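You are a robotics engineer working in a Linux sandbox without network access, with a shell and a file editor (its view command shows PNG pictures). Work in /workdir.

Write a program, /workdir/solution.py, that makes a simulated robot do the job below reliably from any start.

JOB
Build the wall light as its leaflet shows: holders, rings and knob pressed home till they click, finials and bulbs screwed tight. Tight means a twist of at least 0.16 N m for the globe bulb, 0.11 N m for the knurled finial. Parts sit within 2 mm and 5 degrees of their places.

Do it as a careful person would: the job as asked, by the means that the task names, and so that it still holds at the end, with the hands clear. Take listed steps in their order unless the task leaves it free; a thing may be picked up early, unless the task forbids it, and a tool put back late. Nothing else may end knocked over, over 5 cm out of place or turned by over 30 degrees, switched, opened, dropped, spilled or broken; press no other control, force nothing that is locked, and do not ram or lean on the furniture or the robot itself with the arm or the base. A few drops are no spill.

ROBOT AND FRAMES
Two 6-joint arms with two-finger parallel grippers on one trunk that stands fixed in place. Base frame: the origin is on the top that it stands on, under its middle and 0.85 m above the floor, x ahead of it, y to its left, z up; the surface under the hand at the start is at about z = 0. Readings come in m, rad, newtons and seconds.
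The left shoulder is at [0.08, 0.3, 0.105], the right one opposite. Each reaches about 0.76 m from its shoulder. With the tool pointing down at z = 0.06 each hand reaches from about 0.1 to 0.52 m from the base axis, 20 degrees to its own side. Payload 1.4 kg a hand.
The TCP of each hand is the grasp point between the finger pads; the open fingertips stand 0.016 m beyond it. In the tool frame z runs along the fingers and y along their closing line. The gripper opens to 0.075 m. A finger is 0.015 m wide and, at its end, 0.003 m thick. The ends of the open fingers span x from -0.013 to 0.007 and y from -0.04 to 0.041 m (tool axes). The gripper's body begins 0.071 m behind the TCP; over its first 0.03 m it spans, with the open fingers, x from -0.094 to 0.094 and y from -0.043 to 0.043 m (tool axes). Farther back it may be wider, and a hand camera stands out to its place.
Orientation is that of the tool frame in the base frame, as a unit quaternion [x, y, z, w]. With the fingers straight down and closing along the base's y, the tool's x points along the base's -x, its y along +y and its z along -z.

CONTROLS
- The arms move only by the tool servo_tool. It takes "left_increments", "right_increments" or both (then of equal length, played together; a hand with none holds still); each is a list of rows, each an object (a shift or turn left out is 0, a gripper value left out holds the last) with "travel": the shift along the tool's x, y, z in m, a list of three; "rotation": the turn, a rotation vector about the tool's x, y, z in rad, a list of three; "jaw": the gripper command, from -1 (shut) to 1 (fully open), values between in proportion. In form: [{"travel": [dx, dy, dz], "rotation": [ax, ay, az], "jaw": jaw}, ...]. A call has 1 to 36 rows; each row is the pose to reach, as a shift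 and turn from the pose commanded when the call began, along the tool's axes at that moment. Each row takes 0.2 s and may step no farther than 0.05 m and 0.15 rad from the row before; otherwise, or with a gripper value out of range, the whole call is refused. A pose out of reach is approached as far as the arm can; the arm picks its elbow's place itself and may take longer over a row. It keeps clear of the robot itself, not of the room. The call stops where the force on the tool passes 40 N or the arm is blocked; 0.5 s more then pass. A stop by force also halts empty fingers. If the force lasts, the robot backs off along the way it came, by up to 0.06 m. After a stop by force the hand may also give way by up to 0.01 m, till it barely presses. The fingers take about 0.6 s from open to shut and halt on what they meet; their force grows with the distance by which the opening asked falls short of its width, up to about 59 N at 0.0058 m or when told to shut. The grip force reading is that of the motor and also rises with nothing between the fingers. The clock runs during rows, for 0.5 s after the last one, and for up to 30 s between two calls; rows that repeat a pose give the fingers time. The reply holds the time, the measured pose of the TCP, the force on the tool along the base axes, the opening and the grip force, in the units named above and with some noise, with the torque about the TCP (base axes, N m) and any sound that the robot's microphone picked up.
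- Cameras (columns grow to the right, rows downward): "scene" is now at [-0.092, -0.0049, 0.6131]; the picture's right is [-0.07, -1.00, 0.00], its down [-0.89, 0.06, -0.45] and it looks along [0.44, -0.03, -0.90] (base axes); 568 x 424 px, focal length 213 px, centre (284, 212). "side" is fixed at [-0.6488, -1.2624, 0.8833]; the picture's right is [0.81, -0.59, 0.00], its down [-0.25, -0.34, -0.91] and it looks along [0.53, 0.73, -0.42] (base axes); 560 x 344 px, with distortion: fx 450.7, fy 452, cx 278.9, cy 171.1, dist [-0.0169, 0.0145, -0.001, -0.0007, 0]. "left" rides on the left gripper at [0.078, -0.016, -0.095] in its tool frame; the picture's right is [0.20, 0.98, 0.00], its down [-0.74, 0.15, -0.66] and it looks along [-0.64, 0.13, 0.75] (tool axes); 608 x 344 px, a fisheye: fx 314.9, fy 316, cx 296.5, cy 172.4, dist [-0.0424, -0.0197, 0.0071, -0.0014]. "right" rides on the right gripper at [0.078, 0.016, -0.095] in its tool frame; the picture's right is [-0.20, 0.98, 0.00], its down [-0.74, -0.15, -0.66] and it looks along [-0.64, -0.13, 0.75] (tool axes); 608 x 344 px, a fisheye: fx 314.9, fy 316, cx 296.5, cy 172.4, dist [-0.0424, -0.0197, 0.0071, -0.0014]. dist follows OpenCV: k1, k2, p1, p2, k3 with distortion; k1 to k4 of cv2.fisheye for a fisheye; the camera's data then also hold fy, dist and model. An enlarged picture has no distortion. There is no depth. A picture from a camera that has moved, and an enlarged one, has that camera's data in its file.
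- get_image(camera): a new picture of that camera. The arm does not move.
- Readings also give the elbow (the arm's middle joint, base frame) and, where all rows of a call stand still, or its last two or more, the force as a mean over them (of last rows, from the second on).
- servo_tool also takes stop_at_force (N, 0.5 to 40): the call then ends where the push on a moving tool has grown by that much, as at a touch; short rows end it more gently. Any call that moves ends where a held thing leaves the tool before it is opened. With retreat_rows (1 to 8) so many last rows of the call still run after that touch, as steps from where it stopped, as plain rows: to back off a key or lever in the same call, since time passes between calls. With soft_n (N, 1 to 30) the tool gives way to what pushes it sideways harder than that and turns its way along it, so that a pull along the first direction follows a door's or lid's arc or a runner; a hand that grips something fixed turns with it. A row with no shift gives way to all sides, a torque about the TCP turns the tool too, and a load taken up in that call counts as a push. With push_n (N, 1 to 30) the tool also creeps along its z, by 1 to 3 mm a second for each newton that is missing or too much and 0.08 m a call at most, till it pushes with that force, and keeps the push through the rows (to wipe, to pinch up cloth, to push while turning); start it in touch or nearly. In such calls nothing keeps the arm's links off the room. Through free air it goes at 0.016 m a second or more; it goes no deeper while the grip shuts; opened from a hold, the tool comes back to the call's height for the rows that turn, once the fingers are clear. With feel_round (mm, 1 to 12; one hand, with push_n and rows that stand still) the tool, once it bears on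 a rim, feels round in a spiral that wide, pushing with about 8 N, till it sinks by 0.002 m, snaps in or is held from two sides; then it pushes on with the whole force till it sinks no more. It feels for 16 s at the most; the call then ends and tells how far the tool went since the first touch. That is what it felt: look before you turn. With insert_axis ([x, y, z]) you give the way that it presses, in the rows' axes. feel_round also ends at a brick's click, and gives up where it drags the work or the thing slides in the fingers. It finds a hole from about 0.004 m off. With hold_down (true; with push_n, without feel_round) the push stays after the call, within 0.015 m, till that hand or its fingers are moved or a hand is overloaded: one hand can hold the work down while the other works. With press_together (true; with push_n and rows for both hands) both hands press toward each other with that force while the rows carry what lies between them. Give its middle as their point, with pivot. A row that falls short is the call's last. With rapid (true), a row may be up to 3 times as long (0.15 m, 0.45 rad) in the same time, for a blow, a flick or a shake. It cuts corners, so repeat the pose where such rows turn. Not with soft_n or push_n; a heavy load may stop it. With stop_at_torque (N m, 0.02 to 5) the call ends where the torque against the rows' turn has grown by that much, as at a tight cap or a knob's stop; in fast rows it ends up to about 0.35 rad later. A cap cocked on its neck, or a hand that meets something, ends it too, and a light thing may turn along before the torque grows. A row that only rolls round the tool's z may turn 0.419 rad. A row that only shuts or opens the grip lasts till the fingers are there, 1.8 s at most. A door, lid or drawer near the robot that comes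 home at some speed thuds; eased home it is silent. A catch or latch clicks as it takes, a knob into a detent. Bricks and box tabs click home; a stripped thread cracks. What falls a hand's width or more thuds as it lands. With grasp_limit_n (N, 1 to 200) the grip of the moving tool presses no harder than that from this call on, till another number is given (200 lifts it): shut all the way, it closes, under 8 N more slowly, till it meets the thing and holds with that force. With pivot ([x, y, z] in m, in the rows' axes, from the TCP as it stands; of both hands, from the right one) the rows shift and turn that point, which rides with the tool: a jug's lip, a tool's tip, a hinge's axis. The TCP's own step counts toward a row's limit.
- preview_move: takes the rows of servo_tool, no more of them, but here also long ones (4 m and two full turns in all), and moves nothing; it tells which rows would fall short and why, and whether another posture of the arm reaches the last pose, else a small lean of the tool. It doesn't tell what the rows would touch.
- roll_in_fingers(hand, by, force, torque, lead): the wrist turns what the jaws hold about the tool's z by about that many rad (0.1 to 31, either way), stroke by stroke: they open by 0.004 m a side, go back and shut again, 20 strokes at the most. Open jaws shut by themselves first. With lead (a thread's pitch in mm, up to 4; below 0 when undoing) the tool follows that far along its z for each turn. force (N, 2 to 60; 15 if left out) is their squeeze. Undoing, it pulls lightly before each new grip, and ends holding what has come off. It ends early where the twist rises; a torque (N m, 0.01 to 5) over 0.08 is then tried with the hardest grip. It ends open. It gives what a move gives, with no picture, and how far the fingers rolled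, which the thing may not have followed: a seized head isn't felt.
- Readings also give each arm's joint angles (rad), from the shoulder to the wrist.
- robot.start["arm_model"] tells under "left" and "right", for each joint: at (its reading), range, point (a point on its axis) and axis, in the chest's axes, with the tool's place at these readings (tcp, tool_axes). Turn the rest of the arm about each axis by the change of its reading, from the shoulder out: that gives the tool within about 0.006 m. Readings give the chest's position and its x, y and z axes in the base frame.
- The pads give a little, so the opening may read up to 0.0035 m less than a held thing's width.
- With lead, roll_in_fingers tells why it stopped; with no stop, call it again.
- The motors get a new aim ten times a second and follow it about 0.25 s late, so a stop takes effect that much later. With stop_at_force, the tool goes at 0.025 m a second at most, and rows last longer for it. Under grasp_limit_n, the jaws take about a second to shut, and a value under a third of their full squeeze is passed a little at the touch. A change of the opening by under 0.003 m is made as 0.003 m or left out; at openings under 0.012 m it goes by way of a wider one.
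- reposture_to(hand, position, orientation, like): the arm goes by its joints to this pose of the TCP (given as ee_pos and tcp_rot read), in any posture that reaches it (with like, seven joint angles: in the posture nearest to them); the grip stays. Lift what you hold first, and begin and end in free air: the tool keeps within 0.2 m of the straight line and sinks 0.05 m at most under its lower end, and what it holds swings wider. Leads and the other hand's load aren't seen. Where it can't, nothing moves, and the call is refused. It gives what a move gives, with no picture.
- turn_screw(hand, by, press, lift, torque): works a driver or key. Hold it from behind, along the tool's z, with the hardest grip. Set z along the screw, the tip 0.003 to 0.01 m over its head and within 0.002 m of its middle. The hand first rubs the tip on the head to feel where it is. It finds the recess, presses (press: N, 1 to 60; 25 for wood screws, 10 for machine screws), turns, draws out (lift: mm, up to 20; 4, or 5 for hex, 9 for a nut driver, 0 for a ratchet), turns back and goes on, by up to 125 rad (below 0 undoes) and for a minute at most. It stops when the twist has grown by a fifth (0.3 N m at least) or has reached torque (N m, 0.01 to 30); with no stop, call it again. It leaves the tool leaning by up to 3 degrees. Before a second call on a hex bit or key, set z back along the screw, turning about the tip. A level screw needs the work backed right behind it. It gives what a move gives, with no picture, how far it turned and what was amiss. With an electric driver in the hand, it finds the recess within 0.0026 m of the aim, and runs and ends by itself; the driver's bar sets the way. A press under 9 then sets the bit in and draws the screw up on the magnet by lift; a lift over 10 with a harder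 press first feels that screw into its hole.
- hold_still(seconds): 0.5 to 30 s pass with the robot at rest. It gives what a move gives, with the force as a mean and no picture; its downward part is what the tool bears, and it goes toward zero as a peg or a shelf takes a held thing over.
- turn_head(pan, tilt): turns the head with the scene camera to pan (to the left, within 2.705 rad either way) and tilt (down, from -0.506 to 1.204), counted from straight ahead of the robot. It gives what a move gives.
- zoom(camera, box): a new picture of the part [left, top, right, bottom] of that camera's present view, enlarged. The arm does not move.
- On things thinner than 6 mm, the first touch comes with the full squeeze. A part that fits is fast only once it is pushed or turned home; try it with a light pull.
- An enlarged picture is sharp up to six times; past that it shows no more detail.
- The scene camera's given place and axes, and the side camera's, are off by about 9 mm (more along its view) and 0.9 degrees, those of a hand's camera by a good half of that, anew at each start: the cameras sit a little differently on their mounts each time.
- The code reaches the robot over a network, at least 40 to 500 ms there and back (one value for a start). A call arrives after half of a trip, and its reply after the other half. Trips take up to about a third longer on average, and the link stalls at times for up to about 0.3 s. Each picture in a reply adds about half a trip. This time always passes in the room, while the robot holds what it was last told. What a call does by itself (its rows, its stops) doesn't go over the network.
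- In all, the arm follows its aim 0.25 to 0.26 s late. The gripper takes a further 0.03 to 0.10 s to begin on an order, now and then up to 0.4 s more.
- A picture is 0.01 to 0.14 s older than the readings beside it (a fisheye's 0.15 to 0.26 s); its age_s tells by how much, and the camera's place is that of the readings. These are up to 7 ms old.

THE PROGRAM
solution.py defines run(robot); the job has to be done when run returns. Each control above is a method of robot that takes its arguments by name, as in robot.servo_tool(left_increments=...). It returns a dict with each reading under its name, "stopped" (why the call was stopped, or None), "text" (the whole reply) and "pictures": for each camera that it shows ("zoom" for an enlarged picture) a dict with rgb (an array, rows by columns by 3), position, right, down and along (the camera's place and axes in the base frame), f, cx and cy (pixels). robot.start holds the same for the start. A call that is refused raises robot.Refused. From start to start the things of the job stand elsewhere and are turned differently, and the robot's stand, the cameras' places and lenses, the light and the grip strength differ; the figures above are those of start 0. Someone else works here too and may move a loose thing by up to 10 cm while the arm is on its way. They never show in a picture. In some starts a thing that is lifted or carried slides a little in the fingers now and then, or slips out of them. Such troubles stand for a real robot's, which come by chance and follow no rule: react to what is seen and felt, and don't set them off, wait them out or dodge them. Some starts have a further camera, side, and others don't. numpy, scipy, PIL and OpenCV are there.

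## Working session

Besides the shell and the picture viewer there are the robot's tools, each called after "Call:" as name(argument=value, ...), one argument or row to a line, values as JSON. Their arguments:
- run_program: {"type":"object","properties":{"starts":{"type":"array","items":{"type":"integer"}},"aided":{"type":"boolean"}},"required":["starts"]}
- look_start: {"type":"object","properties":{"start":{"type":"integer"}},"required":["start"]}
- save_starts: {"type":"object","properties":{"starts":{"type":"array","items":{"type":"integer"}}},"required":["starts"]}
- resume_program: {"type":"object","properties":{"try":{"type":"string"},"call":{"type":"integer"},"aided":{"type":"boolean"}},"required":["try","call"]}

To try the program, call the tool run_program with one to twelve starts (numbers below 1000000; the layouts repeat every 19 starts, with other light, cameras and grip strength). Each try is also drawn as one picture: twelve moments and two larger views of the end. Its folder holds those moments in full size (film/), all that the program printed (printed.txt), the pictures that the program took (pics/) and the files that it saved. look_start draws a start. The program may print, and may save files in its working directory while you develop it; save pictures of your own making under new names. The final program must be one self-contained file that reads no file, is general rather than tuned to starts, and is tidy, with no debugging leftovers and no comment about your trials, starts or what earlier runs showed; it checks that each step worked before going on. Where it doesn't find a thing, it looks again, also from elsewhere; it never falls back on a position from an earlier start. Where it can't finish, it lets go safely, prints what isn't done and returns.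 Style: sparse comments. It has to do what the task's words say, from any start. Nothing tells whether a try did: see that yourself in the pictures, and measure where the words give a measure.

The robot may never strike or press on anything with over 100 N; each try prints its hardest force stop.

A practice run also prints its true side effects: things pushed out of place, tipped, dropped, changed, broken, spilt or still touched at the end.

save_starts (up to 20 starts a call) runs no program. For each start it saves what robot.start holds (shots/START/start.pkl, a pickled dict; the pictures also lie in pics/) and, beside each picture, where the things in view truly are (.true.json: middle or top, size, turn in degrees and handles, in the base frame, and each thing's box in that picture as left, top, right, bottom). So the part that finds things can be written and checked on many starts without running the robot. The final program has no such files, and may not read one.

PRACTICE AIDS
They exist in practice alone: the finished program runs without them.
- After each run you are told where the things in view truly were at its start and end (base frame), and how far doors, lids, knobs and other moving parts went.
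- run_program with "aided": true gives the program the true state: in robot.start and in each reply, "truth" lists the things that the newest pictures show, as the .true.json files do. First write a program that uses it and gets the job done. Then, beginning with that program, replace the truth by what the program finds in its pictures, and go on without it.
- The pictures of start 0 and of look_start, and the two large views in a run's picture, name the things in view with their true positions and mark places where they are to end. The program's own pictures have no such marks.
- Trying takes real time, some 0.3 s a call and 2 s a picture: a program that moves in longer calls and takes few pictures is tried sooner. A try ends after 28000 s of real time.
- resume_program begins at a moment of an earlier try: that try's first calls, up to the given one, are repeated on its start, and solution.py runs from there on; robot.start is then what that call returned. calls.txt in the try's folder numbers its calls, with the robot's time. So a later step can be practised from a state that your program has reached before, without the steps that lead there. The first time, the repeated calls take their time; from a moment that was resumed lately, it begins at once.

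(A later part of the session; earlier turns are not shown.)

```bash
cd /workdir && cat src/e_space.py src/f_bench.py
```

```text
# --------------------------------------------------------------- clearance

def solid(T, half, round_xy=0.0, round_all=0.0, weight=1.0, wall=2.0):
    """A rounded box or tube; the gap to it counts weight times, so that floors may be neared."""
    return np.r_[T[:3, :3].ravel(), T[:3, 3], half, round_xy, round_all, weight, wall / 2]


def slab(T, low, high, weight=1.0):
    return solid(T @ pose(p=(vec(*low) + high) / 2), (vec(*high) - low) / 2, weight=weight)


def drum(T, r, low, high, weight=1.0, wall=2.0):
    return solid(T @ shift(z=(low + high) / 2), (0, 0, (high - low) / 2), r, 0, weight, wall)


def rod(a, b, r):
    return solid(along_axis(b - a + 1e-9, (a + b) / 2), (0, 0, norm(b - a) / 2), 0, r)


def finger_points():
    points = []
    for z in (15.5, 12, 8, 3, -4, -13, -22, -33, -46, -60):
        back = np.interp(z, (-60, -45, 15.5), (-94, -62, -10))
        thick = np.interp(z, (-60, -41, -13, 13), (27, 19.5, 7.8, 3.2))
        for x in np.linspace(back, 6.5, 4 + int((6.5 - back) / 20)):
            points += [(x, y, z, np.interp(z, (-60, -13, 8), (8, 2.5, 0))) for y in (0, thick)]
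    return mm(*points)


FINGER = finger_points()
HAND = mm(*[(x, y, -86, 15) for x in (-80, -56, -32, -8) for y in (-29, 0, 29)],
          *[(-44, 0, z, 36) for z in (-122, -150, -178)], *[(x, 0, -122 + 0.1 * x, 15) for x in (5, 25, 45, 65)],
          (88, -14, -112, 19), (88, 14, -112, 19))


class Space:
    """Solids to keep clear of."""
    FAR = 0.04

    def __init__(self, solids):
        s = np.array(solids, np.float32)
        self.turn, self.centre, self.half = s[:, :9].reshape(-1, 3, 3), s[:, 9:12], s[:, 12:15]
        self.round_xy, self.round_all, self.weight, self.wall = s[:, 15:].T
        size = self.half + self.round_all[:, None] + np.outer(self.round_xy, (1, 1, 0))
        size = (abs(self.turn) @ size[..., None])[..., 0] + self.FAR
        self.low, self.high = self.centre - size, self.centre + size

    def gap(self, balls):
        """The least gap to any of these balls (x, y, z, radius), up to FAR."""
        p, r = balls[:, :3].astype(np.float32), balls[:, 3:].astype(np.float32)
        near = np.flatnonzero(((p + r).max(0) > self.low).all(1) & ((p - r).min(0) < self.high).all(1))
        if not len(near):
            return self.FAR
        d = abs((p - self.centre[near, None]) @ self.turn[near]) - self.half[near, None]
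        x, y, z = d[..., 0], d[..., 1], d[..., 2]
        flat = np.hypot(np.maximum(x, 0), np.maximum(y, 0)) + np.minimum(np.maximum(x, y), 0) - self.round_xy[near, None]
        flat = abs(flat + self.wall[near, None]) - self.wall[near, None]
        d = np.hypot(np.maximum(flat, 0), np.maximum(z, 0)) + np.minimum(np.maximum(flat, z), 0) - r.T
        return min(self.FAR, float(((d.min(1) - self.round_all[near]) * self.weight[near]).min()))

    def hand_gap(self, arm, q, opening, load=None):
        """The gap round the arm at q, with load's balls (in the tool's frame) in its fingers."""
        shoulder, elbow, wrist, centre, T = arm.chain.frames(q + arm.x[:6])
        T, links = arm.mount @ T, apply(arm.mount, [shoulder, elbow, wrist, centre])
        tips = FINGER + (0, opening / 2, 0, 0)
        balls = np.concatenate([HAND, tips, tips * (1, -1, 1, 1)] + ([] if load is None else [load]))
        balls[:, :3] = apply(T, balls[:, :3])
        upper = links[1] - links[0]
        d = balls[:, :3] - links[0]
        d -= np.outer(np.clip(d @ upper / (upper @ upper), 0, 1), upper)
        own = (np.linalg.norm(d, axis=1) - balls[:, 3]).min() - 0.04
        fore = [np.r_[links[2] + s * (links[1] - links[2]), 0.04] for s in (0, 0.3, 0.6)]
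        return min(own, self.gap(balls[len(HAND):]), self.gap(np.r_[balls[:len(HAND)], fore]))


def arm_solids(arm):
    shoulder, elbow, wrist, centre, T = arm.chain.frames(arm.q + arm.x[:6])
    p, T = apply(arm.mount, [shoulder, elbow, wrist, centre]), arm.mount @ T
    return [rod(a, b, 0.045) for a, b in zip(p, p[1:])] + [
        slab(T, mm(-94, -62, -170), mm(8, 62, -45)), slab(T, mm(-62, -58, -45), mm(8, 58, 16)),
        slab(T, mm(0, -35, -135), mm(107, 35, -93))]


def tucked(waist):
    return vec(waist, -0.1, 1.55, 1.3, math.pi / 2, 0)


def route(arm, space, goal, opening, load=None, margin=0.02):
    """Joint waypoints from where the arm is to goal, or None."""
    start, levers = arm.q, vec(0.4, 0.45, 0.35, 0.24, 0.2, 0.12)
    length = lambda a, b: norm((a - b) * levers)
    ends = [(q, min(margin, space.hand_gap(arm, q, opening, load)) - 0.001) for q in (start, goal)]
    known = {}

    def clear(a, b):
        key = a.tobytes(), b.tobytes()
        if key not in known:
            steps = np.linspace(0, 1, 2 + int(length(a, b) / 0.008))
            known[key] = all(
                space.hand_gap(arm, q, opening, load) >= min(margin, *(g + 0.2 * length(q, e) for e, g in ends))
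                for q in (a + s * (b - a) for s in np.r_[steps[::7], steps]))
        return known[key]

    def exits(q):
        T = arm.pose_at(q)
        lifts = [arm.solve(S, -0.3) for h in (0.03, 0.07) for S in (shift(z=h) @ T, T @ shift(z=-h))]
        lifts = [np.clip(v, arm.chain.low + 0.03, arm.chain.high - 0.03) for v in lifts if v is not None]
        raised = [q - vec(0, a, b, 0, 0, 0) for a, b in ((0.12, 0), (0.28, 0), (0, 0.2), (0.15, 0.3))]
        return [q] + [v for v in lifts + raised + [tucked(q[0])] if arm.chain.margin(v) > 0.02]

    rng = np.random.default_rng(0)
    outs, ins = exits(start), exits(goal)
    middles = [tucked((start[0] + goal[0]) / 2) + rng.normal(size=6) * (0.3, 0.3, 0.3, 0.3, 0.4, 0.7) for _ in range(8)]
    paths = [[start, a, b, goal] for a in outs for b in ins]
    detours = [[start, a, m, b, goal] for m in middles if arm.chain.margin(m) > 0.05 for a in outs for b in ins]
    for group in (paths, detours):
        for path in sorted(group, key=lambda p: sum(length(a, b) + 0.01 * (a is not b) for a, b in zip(p, p[1:]))):
            if all(a is b or clear(a, b) for a, b in zip(path, path[1:])):
                return [b for a, b in zip(path, path[1:]) if a is not b]
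    return None


# ------------------------------------------------------------------- bench

def levelled(T, z=0.0):
    return shift(T[0, 3], T[1, 3], z) @ spin(math.atan2(T[1, 0], T[0, 0]))


def within(T, half, xy):
    return (abs((np.asarray(xy) - T[:2, 3]) @ T[:2, :2]) < half).all(-1)


class Thing:
    """A part; place is its pose on the board once it is fitted."""

    def __init__(self, fit):
        self.kind, self.place, self.sure, self.strikes, self.turned = fit.kind, None, False, 0, 0.0
        self.seen(fit)

    def seen(self, fit):
        self.T, self.score, self.sharpness = fit.T, fit.score, fit.view.f / norm(fit.C[:3, 3])
        self.sure = self.sure or fit.sure

    @property
    def fitted(self):
        return self.place is not None

    @property
    def likely(self):
        return self.score > 0.5 and self.strikes < 4

    @property
    def centre(self):
        return self.kind.centre(self.T)

    @property
    def upright(self):
        return self.T[2, 2] > 0.9

    def solids(self):
        if self.kind is PLATE:
            return [slab(self.T, mm(-120, -28, 0), mm(120, 28, 16), 2)]
        if self.kind is BULB:
            return [drum(self.T, 0.01, 0, 0.03), solid(self.T @ shift(z=0.05), (0, 0, 0), 0, 0.024)]
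        return [drum(self.T, *d, wall=0.003 if self.kind is SHADE else 2.0) for d in self.kind.drums]


class Bench:
    """What is known of the bench: the board, the trays and the parts, in the frame that the board anchors."""

    def __init__(self, robot, arms):
        self.robot, self.arms = robot, arms
        self.lens = robot.start['pictures']['scene']
        self.fix, self.wood, self.cov = np.eye(4), WOOD, np.zeros((6, 6))
        self.board, self.trays, self.things, self.surveyed = None, [], [], False

    def look(self, point=None, radius=0.0):
        """A picture from the head, enlarged round point."""
        if point is None:
            view = View(self.robot.get_image(camera='scene')['pictures']['scene'])
        else:
            d = apply(inv(self.fix @ camera_pose(self.lens)), point)
            centre = np.clip(self.lens['f'] * d[:2] / d[2] + (self.lens['cx'], self.lens['cy']), 30, (538, 394))
            size = np.minimum(self.lens['f'] * radius / d[2] * vec(1.34, 1), np.minimum(centre, vec(568, 424) - centre))
            box = [int(round(v)) for v in np.r_[centre - size, centre + size]]
            view = View(self.robot.zoom(camera='scene', box=box)['pictures']['zoom'])
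        view.T, view.cov, view.wood = self.fix @ view.told, self.cov, self.wood
        self.mask(view)
        return view

    def mask(self, view, own=None):
        """Blocks out the robot."""
        view.block([0 * EZ], 0.066)
        for arm in self.arms:
            shoulder, elbow, wrist, centre, T = arm.chain.frames(arm.q + arm.x[:6])
            links, T = apply(arm.mount, [arm.chain.base - 0.08 * EZ, shoulder, elbow, wrist, centre]), arm.mount @ T
            view.block(apply(arm.foot, mm(*[(x, s * y, z) for x in (-28, 28) for s in (-1, 1) for y, z in ((100, 0), (45, 80))])))
            for k, radius in enumerate((0.045, 0.038, 0.05, 0.045)[:2 if arm is own else 4]):
                view.block(links[k:k + 2], radius + 0.004)
            if arm is not own:
                view.block(apply(T, np.r_[HAND[:, :3], mm((0, 45, 10), (0, -45, 10))]), 0.028)

    def find_board(self):
        """Finds the board from the head, and corrects that camera's pose by it."""
        wide = self.look()
        colour = wide.wood_colour()
        self.wood = wide.wood = self.wood if colour is None else colour
        seen, fits = [], []
        for T in board_guesses(wide):
            if all(norm(T[:3, 3] - p) > 0.06 for p in seen):
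                seen.append(T[:3, 3])
                view = self.look(T[:3, 3], 0.17)
                spread = np.diag((0.012, 0.012, 0.008, 0.02, 0.02, 0.06))
                fits += filter(None, [find(view, BOARD, G, spread, tries=8000) for G in (T, T @ shift(y=0.026) @ spin(math.pi))])
                if any(f.quality > 0.6 for f in fits):
                    break
        fit = max(fits, key=lambda f: f.quality, default=None)
        if not fit or fit.quality < 0.45:
            return False
        doubt = adjoint(fit.view.T) * vec(0.005, 0.005, 0.008, 0.008, 0.008, 0.008)
        prior, A = doubt @ doubt.T, adjoint(inv(fit.T))[2:5]
        noise = 4 * np.linalg.inv(fit.info + np.eye(6))[2:5, 2:5] + np.diag(vec(1, 4, 2) ** 2) * 1e-6
        gain = prior @ A.T @ np.linalg.inv(A @ prior @ A.T + noise)
        step = twist(-gain @ untwist(inv(levelled(fit.T)) @ fit.T)[2:5])
        self.fix, self.board = step @ self.fix, levelled(step @ fit.T)
        doubt = adjoint(self.board) * vec(0.001, 0.001, 0.0015, 0.004, 0.004, 0.002)
        self.cov = doubt @ doubt.T
        wide.T = self.fix @ wide.told
        self.find_trays(wide)
        return True

    def find_trays(self, wide):
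        self.trays = []
        for side, (half, posts) in zip((1, -1), TRAYS):
            T = tray_guess(wide, half, lambda xy: side * (xy[..., 1] - self.board[1, 3]) > 0.1)
            fit = find(self.look(T[:3, 3], 0.16), tray_shape(half), T, np.diag((0.008, 0.008, 1e-4, 1e-4, 1e-4, 0.04)))
            self.trays.append((levelled(fit.T) if fit and fit.quality > 0.25 else T, half, posts))
        self.back = max(T[0, 3] + half[0] for T, half, _ in self.trays)
        self.ends = self.trays[1][0][1, 3] - self.trays[1][1][1], self.trays[0][0][1, 3] + self.trays[0][1][1]

    def floor(self, xy):
        return TRAY_FLOOR if any(within(T, half, xy) for T, half, _ in self.trays) else 0.0

    def open_ground(self, xy):
        """Where loose parts may lie."""
        x, y = xy[..., 0], xy[..., 1]
        return ((x > -0.01) & (x < self.back + np.where(abs(y - self.board[1, 3]) < 0.17, 0.025, 0.005))
                & (y > self.ends[0] - np.where(x < 0.18, 0.06, 0.005)) & (y < self.ends[1] + np.where(x < 0.25, 0.06, 0.02))
                & ~within(self.board, (0.135, 0.05), xy) & ~sum(within(arm.foot, (0.045, 0.105), xy) for arm in self.arms).astype(bool))

    def move_board(self, T):
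        self.board = T
        for thing in self.things:
            if thing.fitted:
                thing.T = T @ thing.place

    def assembly(self):
        """The board's shape with what is fitted to it."""
        fitted = [t for t in self.things if t.fitted]
        shape = board_shape(any(t.kind is PLATE for t in fitted))
        for thing in fitted:
            shaded = thing.kind is ROSETTE and any(t.kind is SHADE and t.place[0, 3] == thing.place[0, 3] for t in fitted)
            shape.add(thing.kind.outside, *thing.place[:3, 3], edges=not shaded)
        return shape

    def loose(self, kind=None):
        return [t for t in self.things if not t.fitted and kind in (None, t.kind)]

    def missing(self):
        known = [t.kind for t in self.things if t.fitted or t.likely]
        return [k for k in (PLATE, *ROUND_KINDS) if known.count(k) < k.count]

    def take_in(self, view, kinds, near=None, reach=0.0):
        """Adds the parts that a view shows; of two that claim one place, the better or closer seen stays."""
        allowed = lambda xy: self.open_ground(xy) & (near is None or np.linalg.norm(xy - near[:2], axis=-1) < reach)
        found = []
        if PLATE in kinds:
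            fits = [rest_fit(view, PLATE, shift(z=self.floor(T[:2, 3])) @ T, 0.008, tries=2000)
                    for T in plate_guesses(view, allowed)]
            found += sorted((f for f in fits if f and f.score > 0.45), key=lambda f: -f.score)[:1]
        for kind in (k for k in ROUND_KINDS if k in kinds):
            taken = [(t.kind, t.T) for t in self.things if t.fitted or (t.kind not in kinds and t.score > 0.55)]
            taken += [(f.kind, f.T) for f in found if f.score > 0.65 or f.kind is PLATE]
            found += spot(view, kind, self.floor, allowed, taken)
        for fit in sorted(found, key=lambda f: f.score):
            new = Thing(fit)
            rivals = [t for t in self.loose() if self.clash(t, new)]
            if all(new.score + 0.15 * math.log(new.sharpness / t.sharpness) > t.score for t in rivals):
                self.things = [t for t in self.things if t not in rivals] + [new]
        for kind in kinds:
            ranked = sorted((t for t in self.things if t.kind is kind), key=lambda t: -t.score - t.fitted)
            self.things = [t for t in self.things if t not in ranked[kind.count + 1:]]
        return found

    @staticmethod
    def clash(a, b):
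        if PLATE in (a.kind, b.kind):
            plate, other = (a, b) if a.kind is PLATE else (b, a)
            return bool(within(plate.T, (0.12, 0.028), other.centre[:2]))
        return norm((a.centre - b.centre)[:2]) < (1.3 if a.kind is b.kind is BULB else 0.8) * (
            a.kind.radius + b.kind.radius) / (1 + (a.kind is b.kind is BULB) / 2)

    def furniture(self):
        """What stands on the bench besides the parts. Appliances stand behind the trays, and other things beside them."""
        world = np.eye(4)
        solids = [rod(0 * EZ, vec(*self.lens['position']), 0.05), drum(world, 0.06, 0, 0.04),
                  slab(world, (0.64, -1, 0), (1, 1, 0.8))]
        for arm in self.arms:
            solids.append(drum(arm.foot, 0.067, 0, 0.135, 2))
            solids += [slab(arm.foot, mm(-38, -y, 0), mm(38, y, z), 2) for y, z in ((127, 20), (106, 45), (85, 70), (64, 95))]
        if self.board is None:
            return solids + [slab(world, (0.45, -1, 0), (1, 1, 0.2))]
        low, high = self.ends
        solids += [slab(world, (self.back + 0.025, -1, 0), (1, 1, 0.045)),
                   slab(world, (self.back + 0.025, -1, 0), (1, self.trays[0][0][1, 3] - 0.17, 0.1)),
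                   slab(world, (self.back + 0.06, -1, 0), (1, 1, 0.1)),
                   slab(world, (self.back + 0.01, -1, 0), (1, low + 0.03, 0.25)),
                   slab(world, (self.back + 0.01, high + 0.03, 0), (1, 1, 0.25)),
                   slab(world, (0.2, -1, 0), (1, low - 0.004, 0.025)), slab(world, (0.2, high + 0.03, 0), (1, 1, 0.03)),
                   slab(world, (-1, high + 0.09, 0), (1, 1, 0.04)),
                   slab(self.board, mm(-135, -50, 0), mm(135, 50, 20), 2),
                   slab(self.board, mm(-116, -11, 0), mm(116, 37, 41), 2),
                   drum(self.board @ shift(*SHAFT), 0.003, 0, SHAFT_TOP)]
        solids += [drum(self.board @ shift(*at), 0.003, 0, STUD_TOP) for at in STUDS]
        return solids + [drum(T @ shift(x, y), r, 0, TRAY_FLOOR + h, 2) for T, _, posts in self.trays for x, y, r, h in posts]

    def space(self, arm, without=(), others=True):
        """What this arm has to keep clear of; till the parts are known, that is all that is low."""
        solids = [slab(np.eye(4), (-1, -1, -0.1), (1, 1, 0.0 if self.surveyed else 0.085), 4 if self.surveyed else 1)]
        solids += [s for other in self.arms if others and other is not arm for s in arm_solids(other)]
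        for T, (a, b), _ in self.trays:
            solids.append(slab(T, (-a, -b, 0), (a, b, TRAY_FLOOR), 4))
            solids += [slab(T @ spin(k * math.pi / 2), (w - 0.004, -d, 0), (w + 0.001, d, 0.012), 3)
                       for k, (w, d) in enumerate(((a, b), (b, a)) * 2)]
        return Space(solids + self.furniture() + [s for t in self.things if t not in without for s in t.solids()])
```

```bash
cd /workdir && cat src/h_handler.py
```

```text
# ---------------------------------------------------------------- handling

TIP, HOVER, MOST_LEAN = 0.016, 0.035, 54
Stance = collections.namedtuple('Stance', 'cost tool gap')
Plan = collections.namedtuple('Plan', 'cost arm thing clasp pick target put')


def cheapest(options):
    return min(filter(None, options), key=lambda option: option.cost, default=None)


def clasp(kind, lean, depth):
    """The tool's pose in the frame of the part that it holds."""
    return tool_pose(EZ * kind.grip, 0, lean) @ shift(x=0.002, z=depth - TIP)


def ways_round(kind, T):
    """The part's pose turned about its axis in each way that it may be taken, with a cost."""
    if kind is PLATE:
        return [(T, 0), (T @ spin(math.pi), 0)]
    if T[2, 2] > 0.9 or T[2, 2] < -0.9:
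        return [(T @ spin(k * math.pi / 12), 0) for k in range(24)]
    y = unit(cross(EZ, T[:3, 2]))
    T = pose(np.c_[cross(y, T[:3, 2]), y, T[:3, 2]], T[:3, 3])
    return [(T @ spin(half + a), abs(a)) for half in (0, math.pi) for a in (0, -0.25, 0.25, -0.5, 0.5)]


def nearest_like(kind, T, target):
    """The target, turned about its axis to be as like T as it can."""
    x = inv(target)[:3, :3] @ between(T[:3, 2], target[:3, 2]) @ T[:3, 0]
    turn = math.atan2(x[1], x[0])
    return target @ spin(round(turn / math.pi) * math.pi if kind is PLATE else turn)


class Handler(Surveyor):
    """Picks parts up and sets them down."""

    def __init__(self, robot):
        super().__init__(robot)
        self.least, self.lost_at = 0.001, None

    def stance(self, arm, space, kind, T, G, rise, slack=0.0):
        """The handiest pose of the tool for a part at T, held at G, that is free for a straight rise."""
        options, best, least = [], None, self.least - slack
        for turned, cost in ways_round(kind, T):
            tool = turned @ G
            q = arm.solve(tool, 0.05) if tool[2, 2] < -0.35 else None
            top = None if q is None else arm.solve(shift(z=rise) @ tool, 0.04)
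            if top is not None and all(abs(top - refused).max() > 0.15 for refused in arm.refused):
                cramped = max(0, 0.15 - min(arm.chain.margin(q), arm.chain.margin(top)))
                options.append((cost + 1.5 * (1 + tool[2, 2]) + 3 * cramped + 0.1 * abs(q[5]), tool, q, top))
        for cost, tool, q, top in sorted(options, key=lambda o: o[0]):
            if best and cost >= best.cost:
                break
            sight = np.linspace(apply(tool, arm.eye[:3, 3]), tool[:3, 3], 12)[:-2] + 0.5 * rise * EZ
            cost += 0.5 * (space.gap(np.c_[sight, np.full(10, 0.006)]) < 0)
            for extra, play in ((0, 0.016), (0.1, 0.01), (0.25, 0.006)):
                if best and cost + extra >= best.cost:
                    break
                opening = min(0.075, kind.width + play)
                gap = space.hand_gap(arm, q, opening)
                if gap > least:
                    gap = min(gap, *(space.hand_gap(arm, q + s * (top - q), opening) for s in (0.15, 0.35, 0.65, 1)))
                if gap > least:
                    best = cheapest([best, Stance(cost + extra + (max(0, 0.009 - gap) / 0.008) ** 2, tool, opening)])
        return best

    def plan(self, arm, thing, target, rise, most_lean, lean_cost=1.0, start=None):
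        """The handiest way for this arm to take a thing, from where it is or from start, straight to target."""
        kind, space, best = thing.kind, self.bench.space(arm, [thing], others=False), None
        leans = [a * RAD for a in range(-90, 91, 6) if abs(a) <= most_lean]
        doubt = 0.3 * thing.strikes + 2 * max(0, 0.7 - thing.score)
        for cost, lean, depth in sorted((doubt + lean_cost * abs(a) + 0.15 * k, a, d) for a in leans for k, d in enumerate(kind.depths)):
            if best and cost >= best.cost:
                break
            G = clasp(kind, lean, depth)
            pick = self.stance(arm, space, kind, thing.T if start is None else start, G, HOVER)
            put = pick and self.stance(arm, space, kind, target, G, rise)
            if put:
                best = cheapest([best, Plan(cost + pick.cost + put.cost, arm, thing, G, pick, target, put)])
        return best

    def free_spots(self, thing, arms):
        """Clear places on the bench or a tray, the handiest for these arms first."""
        bench, spots = self.bench, []
        space = Space(bench.furniture() + [s for t in bench.things if t is not thing for s in t.solids()])
        for xy in (vec(x, y) for x in np.arange(0.1, bench.back, 0.02) for y in np.arange(*bench.ends, 0.02)):
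            reach = [norm(xy - arm.foot[:2, 3]) for arm in arms]
            floors = {bench.floor(xy + d) for d in itertools.product((-0.035, 0.035), repeat=2)}
            if min(reach) > 0.17 and max(reach) < 0.44 and len(floors) == 1:
                gap = space.gap(np.array([[*xy, bench.floor(xy) + 0.025, 0.02]]))
                if gap > thing.kind.radius - 0.008:
                    spots.append((3 * max(abs(r - 0.29) for r in reach) + 15 * (Space.FAR - gap) + 0.3 * norm(xy - thing.centre[:2]), xy))
        chosen = []
        for _, xy in sorted(spots, key=lambda s: s[0]):
            if all(norm(xy - other) > 0.05 for other in chosen):
                chosen.append(xy)
        return chosen

    def rests(self, thing, arm, worker, lying):
        """Poses in which arm may set a thing down for worker."""
        kind = thing.kind
        for xy in self.free_spots(thing, {arm, worker})[:5]:
            out = xy - worker.foot[:2, 3]
            for tilt, yaw in [(t * RAD, a) for t in kind.lies[:1] for a in (0, math.pi)] if lying else [(0, 0)] * (kind is not BULB):
                yield kind.resting(xy, self.bench.floor(xy), tilt, math.atan2(out[1], out[0]) + yaw)

    def detour(self, thing, worker):
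        """A way to set a thing down where worker can take it better: standing, or else lying to be stood up."""
        for lying, arm in itertools.product((False, True), sorted(self.arms, key=lambda a: a is not worker)):
            plans = [self.plan(arm, thing, T, 0.025, 90, 0.1) for T in self.rests(thing, arm, worker, lying)]
            if any(plans):
                return cheapest(p._replace(cost=p.cost + 0.05 * k) for k, p in enumerate(plans) if p)
        return None

    def inspect(self, arm, thing):
        """Looks at a thing from close by."""
        kind = thing.kind
        distance, radius = (0.3, 0.16) if kind is PLATE else (0.17, kind.height / 2 + 0.03)
        axis = thing.T[:3, 2] if kind is HOLDER and not thing.upright else None
        if self.stand_over(arm, thing.centre, distance, axis):
            return self.refind(arm, thing, self.view_from_hand(arm, thing.centre, radius), thorough=True)
        thing.sure = True
        return True

    def refind(self, arm, thing, view, thorough=False):
        """Corrects a thing's pose from a close view; True where it is about as it was thought to be."""
        kind, before, bench = thing.kind, copy.copy(thing), self.bench
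        fits = [rest_fit(view, kind, thing.T, 0.003, tries=1500)]
        if kind is not PLATE and bench.open_ground(thing.centre[:2]) and (thorough or not fits[0] or fits[0].score < 0.6):
            others = [(t.kind, t.T) for t in bench.things if t is not thing and t.score > 0.55]
            fits += spot(view, kind, bench.floor, lambda xy: np.linalg.norm(xy - before.centre[:2], axis=-1) < 0.025, others, 2)
        fit = max(filter(None, fits), key=lambda f: f.score, default=None)
        log('refind', kind.name, [f and round(f.score, 2) for f in fits], fit and (kind.centre(fit.T) - before.centre) * 1e3, fit and fit.T[:3, 2], fit and fit.sure)
        if not fit or fit.score < 0.5:
            self.lose(thing, before.centre)
            return False
        thing.seen(fit)
        return norm(thing.centre - before.centre) < 0.008 and angle_of(thing.T[:3, 2], before.T[:3, 2]) < 0.25

    def lose(self, thing, point):
        self.bench.things.remove(thing)
        self.lost_at = point

    def take(self, plan):
        """Shuts the fingers on the planned thing; False where it has to be planned anew."""
        arm, thing, kind = plan.arm, plan.thing, plan.thing.kind
        self.make_room(arm)
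        if not thing.upright and (thing.sharpness < 3500 or not thing.sure) and not self.inspect(arm, thing):
            return False
        taken, planned = plan.pick.tool @ inv(plan.clasp), arm.solve(shift(z=HOVER) @ plan.pick.tool)
        above = arm.solve(shift(z=HOVER) @ nearest_like(kind, taken, thing.T) @ plan.clasp, 0.01)
        if above is None or not self.travel(arm, above, gap=min(0.075, plan.pick.gap + 0.02), rest=2):
            arm.refused.append(planned)
            return False
        view = self.view_from_hand(arm, thing.centre, 0.11 if kind is PLATE else max(kind.radius, kind.height / 2) + 0.02)
        if not self.refind(arm, thing, view):
            return False
        tool = nearest_like(kind, taken, thing.T) @ plan.clasp
        reach = min(HOVER, kind.height - kind.grip + kind.depths[0] + 0.004 if thing.upright else kind.radius + 0.012)
        stopped = arm.glide(shift(z=reach) @ tool, gap=plan.pick.gap)
        arm.settle(shift(z=reach) @ tool, 0.001)
        stopped = stopped or arm.glide(shift(z=0.004) @ tool, pace=0.008) or arm.glide(tool, rest=0)
        log('at part', stopped, (arm.tool[:3, 3] - tool[:3, 3]) * 1e3, arm.force)
        if not stopped and arm.tool[2, 3] - tool[2, 3] < 0.005:
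            arm.settle(tool, 0.001, tries=2)
        if not stopped and norm(arm.tool[:3, 3] - tool[:3, 3]) < 0.0035:
            hold = inv(arm.tool) @ nearest_like(kind, taken, thing.T)
            arm.grip(kind.squeeze)
            log('gripped', arm.opening, arm.reply[arm.name + '_grip_force'], (arm.tool[:3, 3] - tool[:3, 3]) * 1e3)
            if -0.005 < arm.opening - kind.width < 0.002:
                arm.held, arm.hold = thing, centred(kind, hold)
                return True
            arm.open(plan.pick.gap)
        else:
            arm.refused.append(planned)
        arm.glide(shift(z=HOVER) @ tool)
        thing.sharpness, thing.strikes = 1, thing.strikes + 1
        return False

    def pick(self, plan):
        if self.take(plan):
            plan.arm.glide(shift(z=0.012) @ plan.arm.tool, shift(z=HOVER) @ plan.arm.tool)
        return self.holding(plan.arm)

    def holding(self, arm):
        """Is the part still in the fingers? One that has slipped out is forgotten."""
        if arm.held and arm.opening < arm.held.kind.width - 0.007:
            log('LOST', arm.held.kind.name, arm.opening, arm.tool[:3, 3] * 1e3)
            self.lose(arm.held, arm.tool[:3, 3])
            arm.held = None
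        return arm.held is not None

    def sight_held(self, arm):
        """Measures how the part sits in the fingers."""
        kind = arm.held.kind
        size = 0.1 if kind is PLATE else max(kind.radius, kind.height / 2) + 0.012
        view = arm.look(apply(arm.tool @ arm.hold, EZ * kind.height / 2), size)
        view.cov = np.zeros((6, 6))
        about = adjoint(inv(arm.hold) @ pose(p=apply(arm.hold, EZ * kind.grip)))
        for doubt in (1, 4):
            spread = about * vec(0.0012 * doubt, 0.0005, 0.001 * doubt, 0.008, 0.03 * doubt, 0.008)
            fit = find(view, kind.shape, view.T @ inv(arm.eye) @ arm.hold, spread, tries=1500 * doubt)
            log('held', kind.name, fit and round(fit.quality, 2), fit and fit.count, fit and np.linalg.solve(about, untwist(inv(arm.hold) @ arm.eye @ fit.C)) * 1e3)
            if fit and fit.quality > 0.45:
                arm.hold = arm.eye @ fit.C
                return True
        return False

    def carry(self, arm, target, rise):
        """Brings the held part over target and measures it there; gives the stance, or None."""
        for _ in range(4):
            hold = arm.hold
            stance = self.stance(arm, self.bench.space(arm, [arm.held]), arm.held.kind, target, inv(hold), rise, 0.004)
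            if stance is None:
                break
            above = arm.solve(shift(z=rise) @ stance.tool)
            arrived = self.travel(arm, above, rest=2)
            if not self.holding(arm):
                break
            if not arrived:
                arm.refused.append(above)
            elif not self.sight_held(arm) or norm(arm.hold[:3, 3] - hold[:3, 3]) < 0.003:
                return stance
        return None

    def tool_for(self, arm, target):
        """The tool's pose, the nearest to its present one, that puts the held part at target."""
        return nearest_like(arm.held.kind, arm.tool @ arm.hold, target) @ inv(arm.hold)

    def release(self, arm, gap, rise):
        thing, tool = arm.held, arm.tool
        thing.T, arm.held = tool @ arm.hold, None
        arm.open(gap)
        if arm.glide(shift(z=0.01) @ tool, shift(z=rise) @ tool):
            arm.glide(tool @ shift(z=-rise))

    def set_down(self, arm, targets):
        """Sets the held part down in the first of these poses that the arm can reach."""
        thing = arm.held
        for target in targets:
            stance = self.carry(arm, target, 0.025)
            if stance:
                tool = self.tool_for(arm, target)
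                arm.glide(shift(z=0.005) @ tool)
                arm.settle(shift(z=0.005) @ tool, 0.002, tries=2)
                arm.glide(shift(z=-0.002) @ tool, pace=0.004, free=False)
                log('set down', (arm.tool[:3, 3] - tool[:3, 3]) * 1e3, arm.force)
                self.release(arm, stance.gap, 0.025)
                thing.T = shift(*(thing.centre - thing.kind.centre(target))[:2]) @ target
            if not self.holding(arm):
                return
        raise Trouble(f'there is no place to put the {thing.kind.name} down')

    def resorts(self, arm, worker):
        """All poses in which the held part might be set down, the one that it came from last."""
        thing = arm.held
        return itertools.chain(self.rests(thing, arm, worker, False), self.rests(thing, arm, worker, True), [thing.T])

    def handiest(self, thing, target, rise):
        """The plan that suits target best, wherever the thing is now; a closer shave where there is no other."""
        for self.least in (0.001, -0.002, -0.005):
            plan = cheapest(self.plan(arm, thing, target, rise, MOST_LEAN, start=target) for arm in self.arms)
            if plan:
                return plan
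        raise Trouble(f'no hand reaches the place of the {thing.kind.name}')

    def fetch(self, kind, target, rise, spare_lean):
        """Ends with a part of this kind in a hand that can set it at target."""
        bench, searches, detours = self.bench, None, 0
        for _ in range(16):
            if kind in bench.missing():
                searches = searches or self.searches(lambda: [kind], target[:3, 3] if self.lost_at is None else self.lost_at)
                any(kind not in bench.missing() for _ in searches)
            things = sorted((t for t in bench.loose(kind) if t.likely), key=lambda t: t.strikes - t.score)
            if not things:
                raise Trouble(f'no {kind.name} is to be found')
            ideal = self.handiest(things[0], target, rise)
            lean = min(MOST_LEAN, abs(math.asin(ideal.clasp[0, 2])) / RAD + spare_lean + 12 * max(0, detours - 1) + 1)
            plan = cheapest(self.plan(arm, thing, target, rise, lean) for thing in things for arm in self.arms)
            direct = plan is not None
            plan = plan or next(filter(None, (self.detour(thing, ideal.arm) for thing in things)), None)
            if plan is None:
                log('no plan', kind.name, [t.centre * 1e3 for t in things])
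                self.make_room(min(self.arms, key=lambda arm: norm(arm.foot[:3, 3] - things[0].centre)))
                things[0].strikes += 2
                self.inspect(self.busy, things[0])
                continue
            log('plan', kind.name, plan.arm.name, 'direct' * direct, 'cost %.2f' % plan.cost, plan.thing.centre * 1e3, 'lean %.0f' % (math.asin(plan.clasp[0, 2]) / RAD), '%.2f %.3f %.2f %.3f' % (plan.pick.cost, plan.pick.gap, plan.put.cost, plan.put.gap), plan.target[:3, 3] * 1e3)
            if self.pick(plan):
                if direct:
                    return plan
                self.set_down(plan.arm, itertools.chain([plan.target], self.resorts(plan.arm, ideal.arm)))
                detours += 1
        raise Trouble(f'the {kind.name} will not come to hand')


def centred(kind, hold):
    """How a part at hold, in the tool's frame, sits once the fingers have shut on it."""
    at = apply(hold, EZ * kind.grip)
    R = hold[:3, :3]
    if kind is PLATE:
        R = between(R[:, 1], EY * np.sign(R[1, 1])) @ R
    elif kind is not BULB:
        R = between(R[:, 2], unit(R[:, 2] * (1, 0, 1))) @ R
    return pose(R, at * (1, 0, 1)) @ shift(z=-kind.grip)
```

```bash
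cd /workdir && cat src/g_survey.py src/i_job.py
```

```text
# ------------------------------------------------------------------ survey

class Surveyor:
    """Gets the arms about, learns their errors and finds the parts."""

    def __init__(self, robot):
        self.robot = robot
        self.arms = [Arm(robot, name) for name in ('left', 'right')]
        self.bench = Bench(robot, self.arms)
        self.rng, self.busy = np.random.default_rng(0), self.arms[0]

    def travel(self, arm, goal, margin=0.02, gap=None, rest=1):
        """Takes the arm round what is in its way; False where no way is found."""
        load = None if arm.held is None else arm.load()
        space = self.bench.space(arm, [arm.held])
        for least in (margin, margin / 2, 0.003):
            path = route(arm, space, goal, max(arm.opening, gap or 0), load, least)
            if path:
                return not arm.follow(path, rest=rest, gap=gap)
        return False

    def park(self, arm):
        goal = tucked(-1.6 if arm.name == 'left' else -1.3)
        if abs(arm.q - goal).max() > 0.1 and not self.travel(arm, goal, 0.03):
            raise Trouble(f'the {arm.name} arm finds no way to its rest')

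    def make_room(self, arm):
        """Gives this arm its turn; the stops of the other one may have changed its commanded pose."""
        if arm is not self.busy:
            self.park(self.busy)
            self.busy = arm
            arm.relax()

    def stand_over(self, arm, point, distance, axis=None):
        """Goes where the hand's camera sees point over the fingers: steeply, or aslant along an axis."""
        found = []
        for lean in np.arange(-20, 41, 10) * RAD:
            for yaw in np.arange(24) * math.pi / 12:
                for far in (distance, 1.3 * distance):
                    T = tool_pose(point, yaw, lean) @ pose(p=-arm.eye[:3, 3] - far * vec(-0.37, 0, 0.93))
                    q = arm.solve(T, 0.06)
                    if q is not None:
                        slant = 0 if axis is None else 3 * max(0, 0.5 - abs(T[:3, :3] @ vec(-0.37, 0, 0.93) @ axis))
                        found.append((abs(lean + 0.15) + 2 * far / distance + 0.25 * abs(q - arm.q).max() + slant, q))
        space = self.bench.space(arm)
        clear = (q for _, q in sorted(found, key=lambda f: f[0]) if space.hand_gap(arm, q, 0.075) > 0.02)
        return any(self.travel(arm, q, gap=0.075, rest=2) for q in itertools.islice(clear, 3))

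    def view_from_hand(self, arm, point, radius):
        view = arm.look(point, radius)
        self.bench.mask(view, arm)
        return view

    def calibrate(self, arm, sights=11):
        """Looks at the board from the postures that tell most about the arm's errors."""
        bench, rng = self.bench, self.rng
        self.make_room(arm)
        space, centre = bench.space(arm), apply(bench.board, mm(0, 5, 20))
        postures = []
        for _ in range(20000):
            steep, bearing = rng.uniform(0.1, 0.95), rng.uniform(0, 2 * math.pi)
            sight = heading(bearing) * math.sin(steep) - EZ * math.cos(steep)
            aim = unit((rng.uniform(-0.45, -0.25), rng.uniform(-0.3, 0.3), 1))
            R = rot(sight * rng.uniform(0, 2 * math.pi)) @ between(aim, sight)
            q = arm.solve(pose(R, centre - sight * rng.uniform(0.24, 0.4) - R @ arm.eye[:3, 3]), 0.08)
            if q is not None and space.hand_gap(arm, q, 0.075) > 0.035:
                postures.append((q, adjoint(inv(bench.board)) @ arm.sensitivity(q)[1] / vec(6, 6, 8, 40, 25, 20)[:, None] * 1e4))
                if len(postures) == 200:
                    break
        good, colours = 0, []
        for _ in range(2 * sights):
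            if good == sights or not postures:
                break
            worth = [np.linalg.slogdet(np.eye(6) + A @ arm.cov @ A.T)[1] - 0.25 * abs(q - arm.q).max() for q, A in postures]
            if not self.travel(arm, postures.pop(int(np.argmax(worth)))[0], 0.03, gap=0.075, rest=2):
                continue
            view = self.view_from_hand(arm, centre, 0.15)
            fit = find(view, BOARD, bench.board, 1e-4 * np.eye(6), tries=12000 if good < 3 else 2000)
            log('sight', arm.name, fit and round(fit.quality, 2), fit and untwist(inv(bench.board) @ fit.T) * 1e3)
            if fit and fit.quality > 0.45:
                arm.learn(fit, bench.board)
                colours.append(view.wood_colour())
                good += 1
                if good in (3, 6, 9):
                    self.view_fingers(arm, (0.075, 0.04, 0.015)[good // 3 - 1])
        colours = [c for c in colours if c is not None]
        arm.wood = np.median(colours, 0) if colours else bench.wood
        log('model', arm.name, arm.x * 1e3, arm.wood)
        if good < 5:
            raise Trouble(f'the {arm.name} hand cannot see the board')

    def view_fingers(self, arm, gap):
        if abs(gap - arm.opening) > 0.003:
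            arm.play([arm.command] * 4, gap)
        view = arm.look(apply(arm.tool, mm(0, 0, -5)), 0.03 + gap / 2)
        view.blocked[:], view.cov = 0, np.zeros((6, 6))
        fit = find(view, finger_shape(arm.opening), view.T @ inv(arm.eye), np.linalg.cholesky(arm.cov[18:, 18:]) * 1.5)
        log('fingers', fit and round(fit.quality, 2), fit and untwist(arm.eye @ fit.C) * 1e3)
        if fit and fit.quality > 0.5:
            arm.learn(fit)

    def survey(self):
        bench = self.bench
        for arm in self.arms:
            self.park(arm)
        if not any(bench.find_board() for _ in range(3)):
            raise Trouble('the backboard is not to be seen')
        log('board', bench.board[:3, 3], bench.fix, [T[:2] for T, _, _ in bench.trays])
        for arm in self.arms[::-1]:
            self.calibrate(arm)
        self.overlook((PLATE, *ROUND_KINDS))
        high = bench.ends[1]
        for x, y in ((0.12, high - 0.07), (0.14, high - 0.22), (0.3, high - 0.08), (0.3, high - 0.2)):
            self.scan(vec(x, y, 0.01), (PLATE, *ROUND_KINDS) if x > 0.2 else ROUND_KINDS)
        for _ in self.searches(bench.missing, bench.board[:3, 3]):
            if not bench.missing():
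                break
        bench.surveyed = True

    def overlook(self, kinds):
        """Looks the bench over with the head."""
        self.park(self.busy)
        low, high = self.bench.ends
        for x, y in itertools.product((0.33, 0.11), np.linspace(high - 0.11, low + 0.11, 4)):
            self.bench.take_in(self.bench.look(vec(x, y, 0), 0.125), [k for k in kinds if k is not PLATE or x > 0.2])

    def scan(self, point, kinds):
        """Looks round a point with the nearer hand."""
        arm = min(self.arms, key=lambda arm: norm(arm.foot[:2, 3] - point[:2]))
        self.make_room(arm)
        if self.stand_over(arm, point, 0.26):
            self.bench.take_in(self.view_from_hand(arm, point, 0.13), kinds)

    def searches(self, wanted, near):
        """Looks for the kinds that wanted() names, ever farther from near; pauses before each look."""
        low, high = self.bench.ends
        grid = [vec(x, y, 0.01) for x in (0.07, 0.22, 0.37) for y in np.linspace(low + 0.03, high - 0.03, 7)]
        yield
        self.scan(vec(*near[:2], 0.01), wanted())
        yield
        self.overlook(wanted())
        for point in sorted(grid, key=lambda p: norm(p - near)):
            yield
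            self.scan(point, wanted())


# ---------------------------------------------------------------- assembly

# a part's places on the board, the heights of its foot there and as it enters, and the lean in degrees to spare
Step = collections.namedtuple('Step', 'kind places height entry fixing lean')
STEPS = [Step(HOLDER, SEATS, 0.0222, SEAT_TOP, 'press', 18), Step(PLATE, SEATS[1:2], 0.028, 0.0585, 'lower', 24),
         Step(FINIAL, STUDS, 0.044, STUD_TOP, 'screw', 12), Step(ROSETTE, SEATS, 0.044, 0.0728, 'lower', 24),
         Step(SHADE, SEATS, 0.056, 0.0728, 'lower', 24), Step(RING, SEATS, 0.059, 0.0728, 'press', 24),
         Step(BULB, SEATS, 0.055, 0.0728, 'screw', 42), Step(KNOB, [SHAFT], 0.0225, SHAFT_TOP, 'press', 18)]
Thread = collections.namedtuple('Thread', 'pitch turns torque squeeze')
THREADS = {FINIAL: Thread(0.001, 6, 0.11, 60), BULB: Thread(0.003, 3, 0.16, 30)}
PROBES = [(0, 0)] + [(r * math.cos(a), r * math.sin(a)) for r, n in ((0.001, 5), (0.002, 9)) for a in np.arange(n) * 2 * math.pi / n]
TURN = 2 * math.pi


def swung(T, about, angle):
    return pose(p=about[:3, 3]) @ spin(angle) @ pose(p=-about[:3, 3]) @ T


class Job(Handler):
    """Fits the parts to the board."""

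    def sight_board(self, arm, at, least=0.36, cover=None):
        """The fit of the board round one of its points; its level is where that point lies for this arm."""
        bench = self.bench
        view = self.view_from_hand(arm, apply(bench.board, (*at, 0.04)), 0.085)
        if arm.held:
            cover = [(arm.held.kind.outside, inv(arm.eye) @ arm.hold)]
        elif cover:
            cover = [(cover.kind.outside, inv(view.T) @ cover.T)]
        for doubt in (1, 8) if least > 0.3 else (1,):
            spread = np.diag(vec(0.001 * doubt, 0.001 * doubt, 0.0005, 0.002, 0.002, 0.008 * doubt))
            fit = find(view, bench.assembly(), bench.board, spread, cover, 1000 * doubt)
            log('board', fit and round(fit.quality, 2), fit and fit.count, fit and untwist(inv(bench.board) @ fit.T) * 1e3)
            if fit and fit.quality > least:
                board = levelled(fit.T)
                fit.level = pose(p=apply(fit.T, (*at, 0.05)) - apply(board, (*at, 0.05))) @ board
                bench.move_board(levelled(fit.level))
                return fit
        return None

    def aim(self, arm, at):
        """Sights the board; where the held part hides it, first from one side."""
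        fit, home, tool = self.sight_board(arm, at), arm.q, arm.tool
        for side in (0.07, -0.07) * (fit is None):
            q = arm.solve(shift(z=0.015) @ tool @ shift(y=side))
            fit = q is not None and self.travel(arm, q, rest=2) and self.sight_board(arm, at)
            if fit and self.travel(arm, home, rest=2):
                return (self.sight_board(arm, at, 0.1) or fit).level
        return fit.level if fit else None

    def foot(self, arm, target):
        """Where the held part's foot is, from target."""
        return apply(arm.tool, arm.hold[:3, 3]) - target[:3, 3]

    def enter(self, arm, step, target, probes):
        """Feels the held part in over its rim; gives the place where it went in, or None."""
        entry, push = step.entry - step.height, 4 if step.fixing == 'press' else 0
        for x, y in probes:
            at = lambda z: self.tool_for(arm, shift(x, y, entry + z) @ target)
            arm.glide(at(0.003), pace=0.006)
            arm.settle(at(0.003), 0.0005, arm.hold[:3, 3], tries=3)
            if not self.holding(arm):
                return None
            before = self.foot(arm, target)
            arm.glide(at(-0.007), pace=0.004, free=False, rest=2, push=push)
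            off = self.foot(arm, target)
            log('probe', before * 1e3, off * 1e3, entry * 1e3, arm.force)
            if not self.holding(arm):
                return None
            if off[2] < entry - 0.0017:
                return shift(*off[:2] / 2) @ target
        arm.glide(at(0.014))
        return None

    def press(self, arm, step, target):
        """Presses the held part home, harder and harder till it clicks."""
        clicked = lambda: 'snap' in arm.heard or 'click' in arm.heard
        arm.grip(60)
        for force in (6, 12, 18, 24, 29, 33):
            if clicked() or not self.holding(arm):
                break
            arm.glide(self.tool_for(arm, target), push=force, free=False, rest=2)
            log('press', force, self.foot(arm, target) * 1e3, arm.force, arm.opening)
        arm.glide(arm.tool, free=False)
        return clicked()

    def lower(self, arm, step, target):
        """Lets the held part down till it rests."""
        arm.glide(self.tool_for(arm, shift(z=0.003) @ target), free=False, pace=0.008)
        for depth in (0.004, 0.008):
            arm.glide(self.tool_for(arm, shift(z=-depth) @ target), free=False, pace=0.004, rest=2)
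            log('lower', self.foot(arm, target) * 1e3, arm.force)
            down = self.foot(arm, target)[2] < 0.002
            if down:
                break
        arm.glide(arm.tool, free=False)
        return down

    def sweep(self, arm, tool, target, gap):
        """How far the hand can turn from tool round the upright through target: forward (clockwise) and back."""
        space, ends = self.bench.space(arm, [arm.held]), []
        for step in (-0.1, 0.1):
            angle, last = 0.0, arm.solve(tool, 0.0)
            while last is not None:
                q, top = (arm.solve(shift(z=z) @ swung(tool, target, angle + step), 0.05) for z in (-0.003, 0.009))
                if q is None or top is None or abs(q - last).max() > 0.35 or space.hand_gap(arm, q, gap) < self.least:
                    break
                angle, last = angle + step, q
            ends.append(angle)
        return ends

    def swing(self, arm, tool, target, angles, heights, **options):
        """Turns the hand between two angles, the part between two heights; gives the stop and the angle reached."""
        shares = np.linspace(0, 1, 2 + int(abs(angles[1] - angles[0]) / 0.2))[1:]
        stopped = arm.glide(*(swung(shift(z=np.interp(s, (0, 1), heights)) @ tool, target, np.interp(s, (0, 1), angles))
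                              for s in shares), free=arm.gap > 0, **options)
        middle = sum(angles) / 2
        return stopped, middle + wrap(rotvec(arm.tool[:3, :3] @ tool[:3, :3].T)[2] - middle)

    def screw(self, arm, step, target):
        """Turns the held part in, stroke by stroke; True where it came tight after its thread's turns."""
        thing, thread, tool = arm.held, THREADS[step.kind], self.tool_for(arm, target)
        height = lambda more=0.0: thread.pitch * max(0, thread.turns - (thing.turned + more) / TURN)
        gap, angle, snug, fresh, done = step.kind.width + 0.01, 0.0, False, thing.turned == 0, False
        low, high = self.sweep(arm, tool, target, gap)
        log('sweep', low, high)
        arm.glide(shift(z=height() - 0.003) @ tool, free=False, pace=0.004)
        while thing.turned < (thread.turns + 2) * TURN and high - low > 0.25:
            if angle - low < min(0.4, (high - low) / 2):
                arm.open(gap)
                stopped, angle = self.swing(arm, tool, target, (angle, high), [height()] * 2, turn=0.28, rapid=True)
                high = angle - 0.1 if stopped else high
                if abs(self.foot(arm, target)[2] - height()) > 0.003:
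                    arm.settle(swung(shift(z=height()) @ tool, target, angle), 0.002, tries=2)
            arm.grip(thread.squeeze if snug or thing.turned > 1.5 * TURN else step.kind.squeeze)
            if not self.holding(arm):
                return False
            end = max(low, angle - 0.35) if snug else low
            stopped, reached = self.swing(arm, tool, target, (angle, end), (height() - 0.002, height(angle - end) - 0.002),
                                          turn=0.02 if snug else 0.14, stop_at_torque=thread.torque * (1.7 if snug else 1.4))
            thing.turned, angle = thing.turned + max(angle - reached, 0.05), reached
            log('stroke', round(thing.turned / RAD), snug, (stopped or '')[:50], (self.foot(arm, target) - height() * EZ) * 1e3, arm.torque, arm.opening)
            tight = 'torque' in (stopped or '') or arm.torque[2] > thread.torque + 0.09
            done, snug, low = tight and snug, tight, angle + 0.1 if stopped and not tight else low
            if done or (fresh and high - low < 0.7 and thing.turned > 1):
                break
        arm.open(gap)
        self.swing(arm, tool, target, (angle, 0.0), [height()] * 2)
        return done and thing.turned > 0.8 * thread.turns * TURN

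    def insert(self, arm, step, at, rise):
        """Sets the held part into its place; gives that place as the arm sees it, or None."""
        place = shift(*at, step.height)
        for probes in (PROBES[:6], PROBES, PROBES[:6]):
            if not self.carry(arm, self.bench.board @ place, rise):
                break
            board = self.aim(arm, at)
            if board is None:
                raise Trouble('the backboard is not where it was')
            arm.heard = ''
            target = self.enter(arm, step, board @ place, probes)
            if target is not None or not arm.held:
                return target
        if arm.held:
            self.set_down(arm, self.resorts(arm, arm))
        return None

    def sight_place(self, arm, step, at, thing):
        """How far above its place a part sits that has just been let go, or None where it is not seen there."""
        kind, board = step.kind, self.sight_board(arm, at, cover=thing)
        if board is None:
            return None
        place, reach = board.T @ shift(*at, step.height), step.entry - step.height
        board.view.cov = np.zeros((6, 6))
        fit = find(board.view, kind.outside, place @ shift(z=min(reach, 0.01) / 2), np.diag((5e-4, 5e-4, 0.004, 0.01, 0.01, 1e-4)),
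                   [(self.bench.assembly(), board.C)], 500)
        log('place', fit and round(fit.quality, 2), fit and fit.count, fit and untwist(inv(place) @ fit.T) * 1e3)
        return (inv(place) @ fit.T)[2, 3] if fit and fit.quality > 0.35 else None

    def seated(self, step, at):
        """A loose part that has got into its place, if there is one."""
        p = apply(self.bench.board, (*at, 0))
        return next((t for t in self.bench.loose(step.kind)
                     if t.upright and norm((t.T[:3, 3] - p)[:2]) < 0.005 and 0.015 < t.T[2, 3] < step.entry), None)

    def fit(self, step, at):
        """Fits one part; after a mishap it takes the part anew, where it sits or wherever it has got to."""
        bench, place, rise = self.bench, shift(*at, step.height), step.entry - step.height + 0.014
        for arm in self.arms:
            arm.refused = []
        for _ in range(7):
            thing = self.seated(step, at)
            if thing:
                plan = self.handiest(thing, thing.T, 0.01)
                log('retake', plan.arm.name, thing.centre * 1e3)
                plan.arm.heard = ''
                target = pose(bench.board[:3, :3], (*thing.T[:2, 3], step.height)) if self.take(plan) else None
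            else:
                plan = self.fetch(step.kind, bench.board @ place, rise, step.lean)
                plan.thing.turned = 0.0
                target = self.insert(plan.arm, step, at, rise)
            if target is None:
                continue
            arm, thing = plan.arm, plan.thing
            felt = getattr(self, step.fixing)(arm, step, target)
            if not self.holding(arm):
                continue
            self.release(arm, min(plan.put.gap, step.kind.width + 0.012), rise)
            high = self.sight_place(arm, step, at, thing)
            log('DONE' if felt else 'FAILED', step.kind.name, at, high)
            if felt:
                thing.place = place
                bench.move_board(bench.board)
                return
            thing.T = bench.board @ shift(z=thing.T[2, 3] - step.height if high is None else high) @ place
        raise Trouble(f'the {step.kind.name} will not go home')

    def build(self):
        self.survey()
        for step in STEPS:
            for at in step.places:
                self.fit(step, at)

    def finish(self):
        """Sets down what is held, clears the hands and names what is not fitted."""
        for arm in self.arms:
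            with contextlib.suppress(Trouble, self.robot.Refused):
                if self.holding(arm):
                    self.set_down(arm, self.resorts(arm, arm))
                self.park(arm)
        fitted = [t.kind for t in self.bench.things if t.fitted]
        return [f'{s.kind.count - fitted.count(s.kind)} x {s.kind.name}' for s in STEPS if fitted.count(s.kind) < s.kind.count]
```

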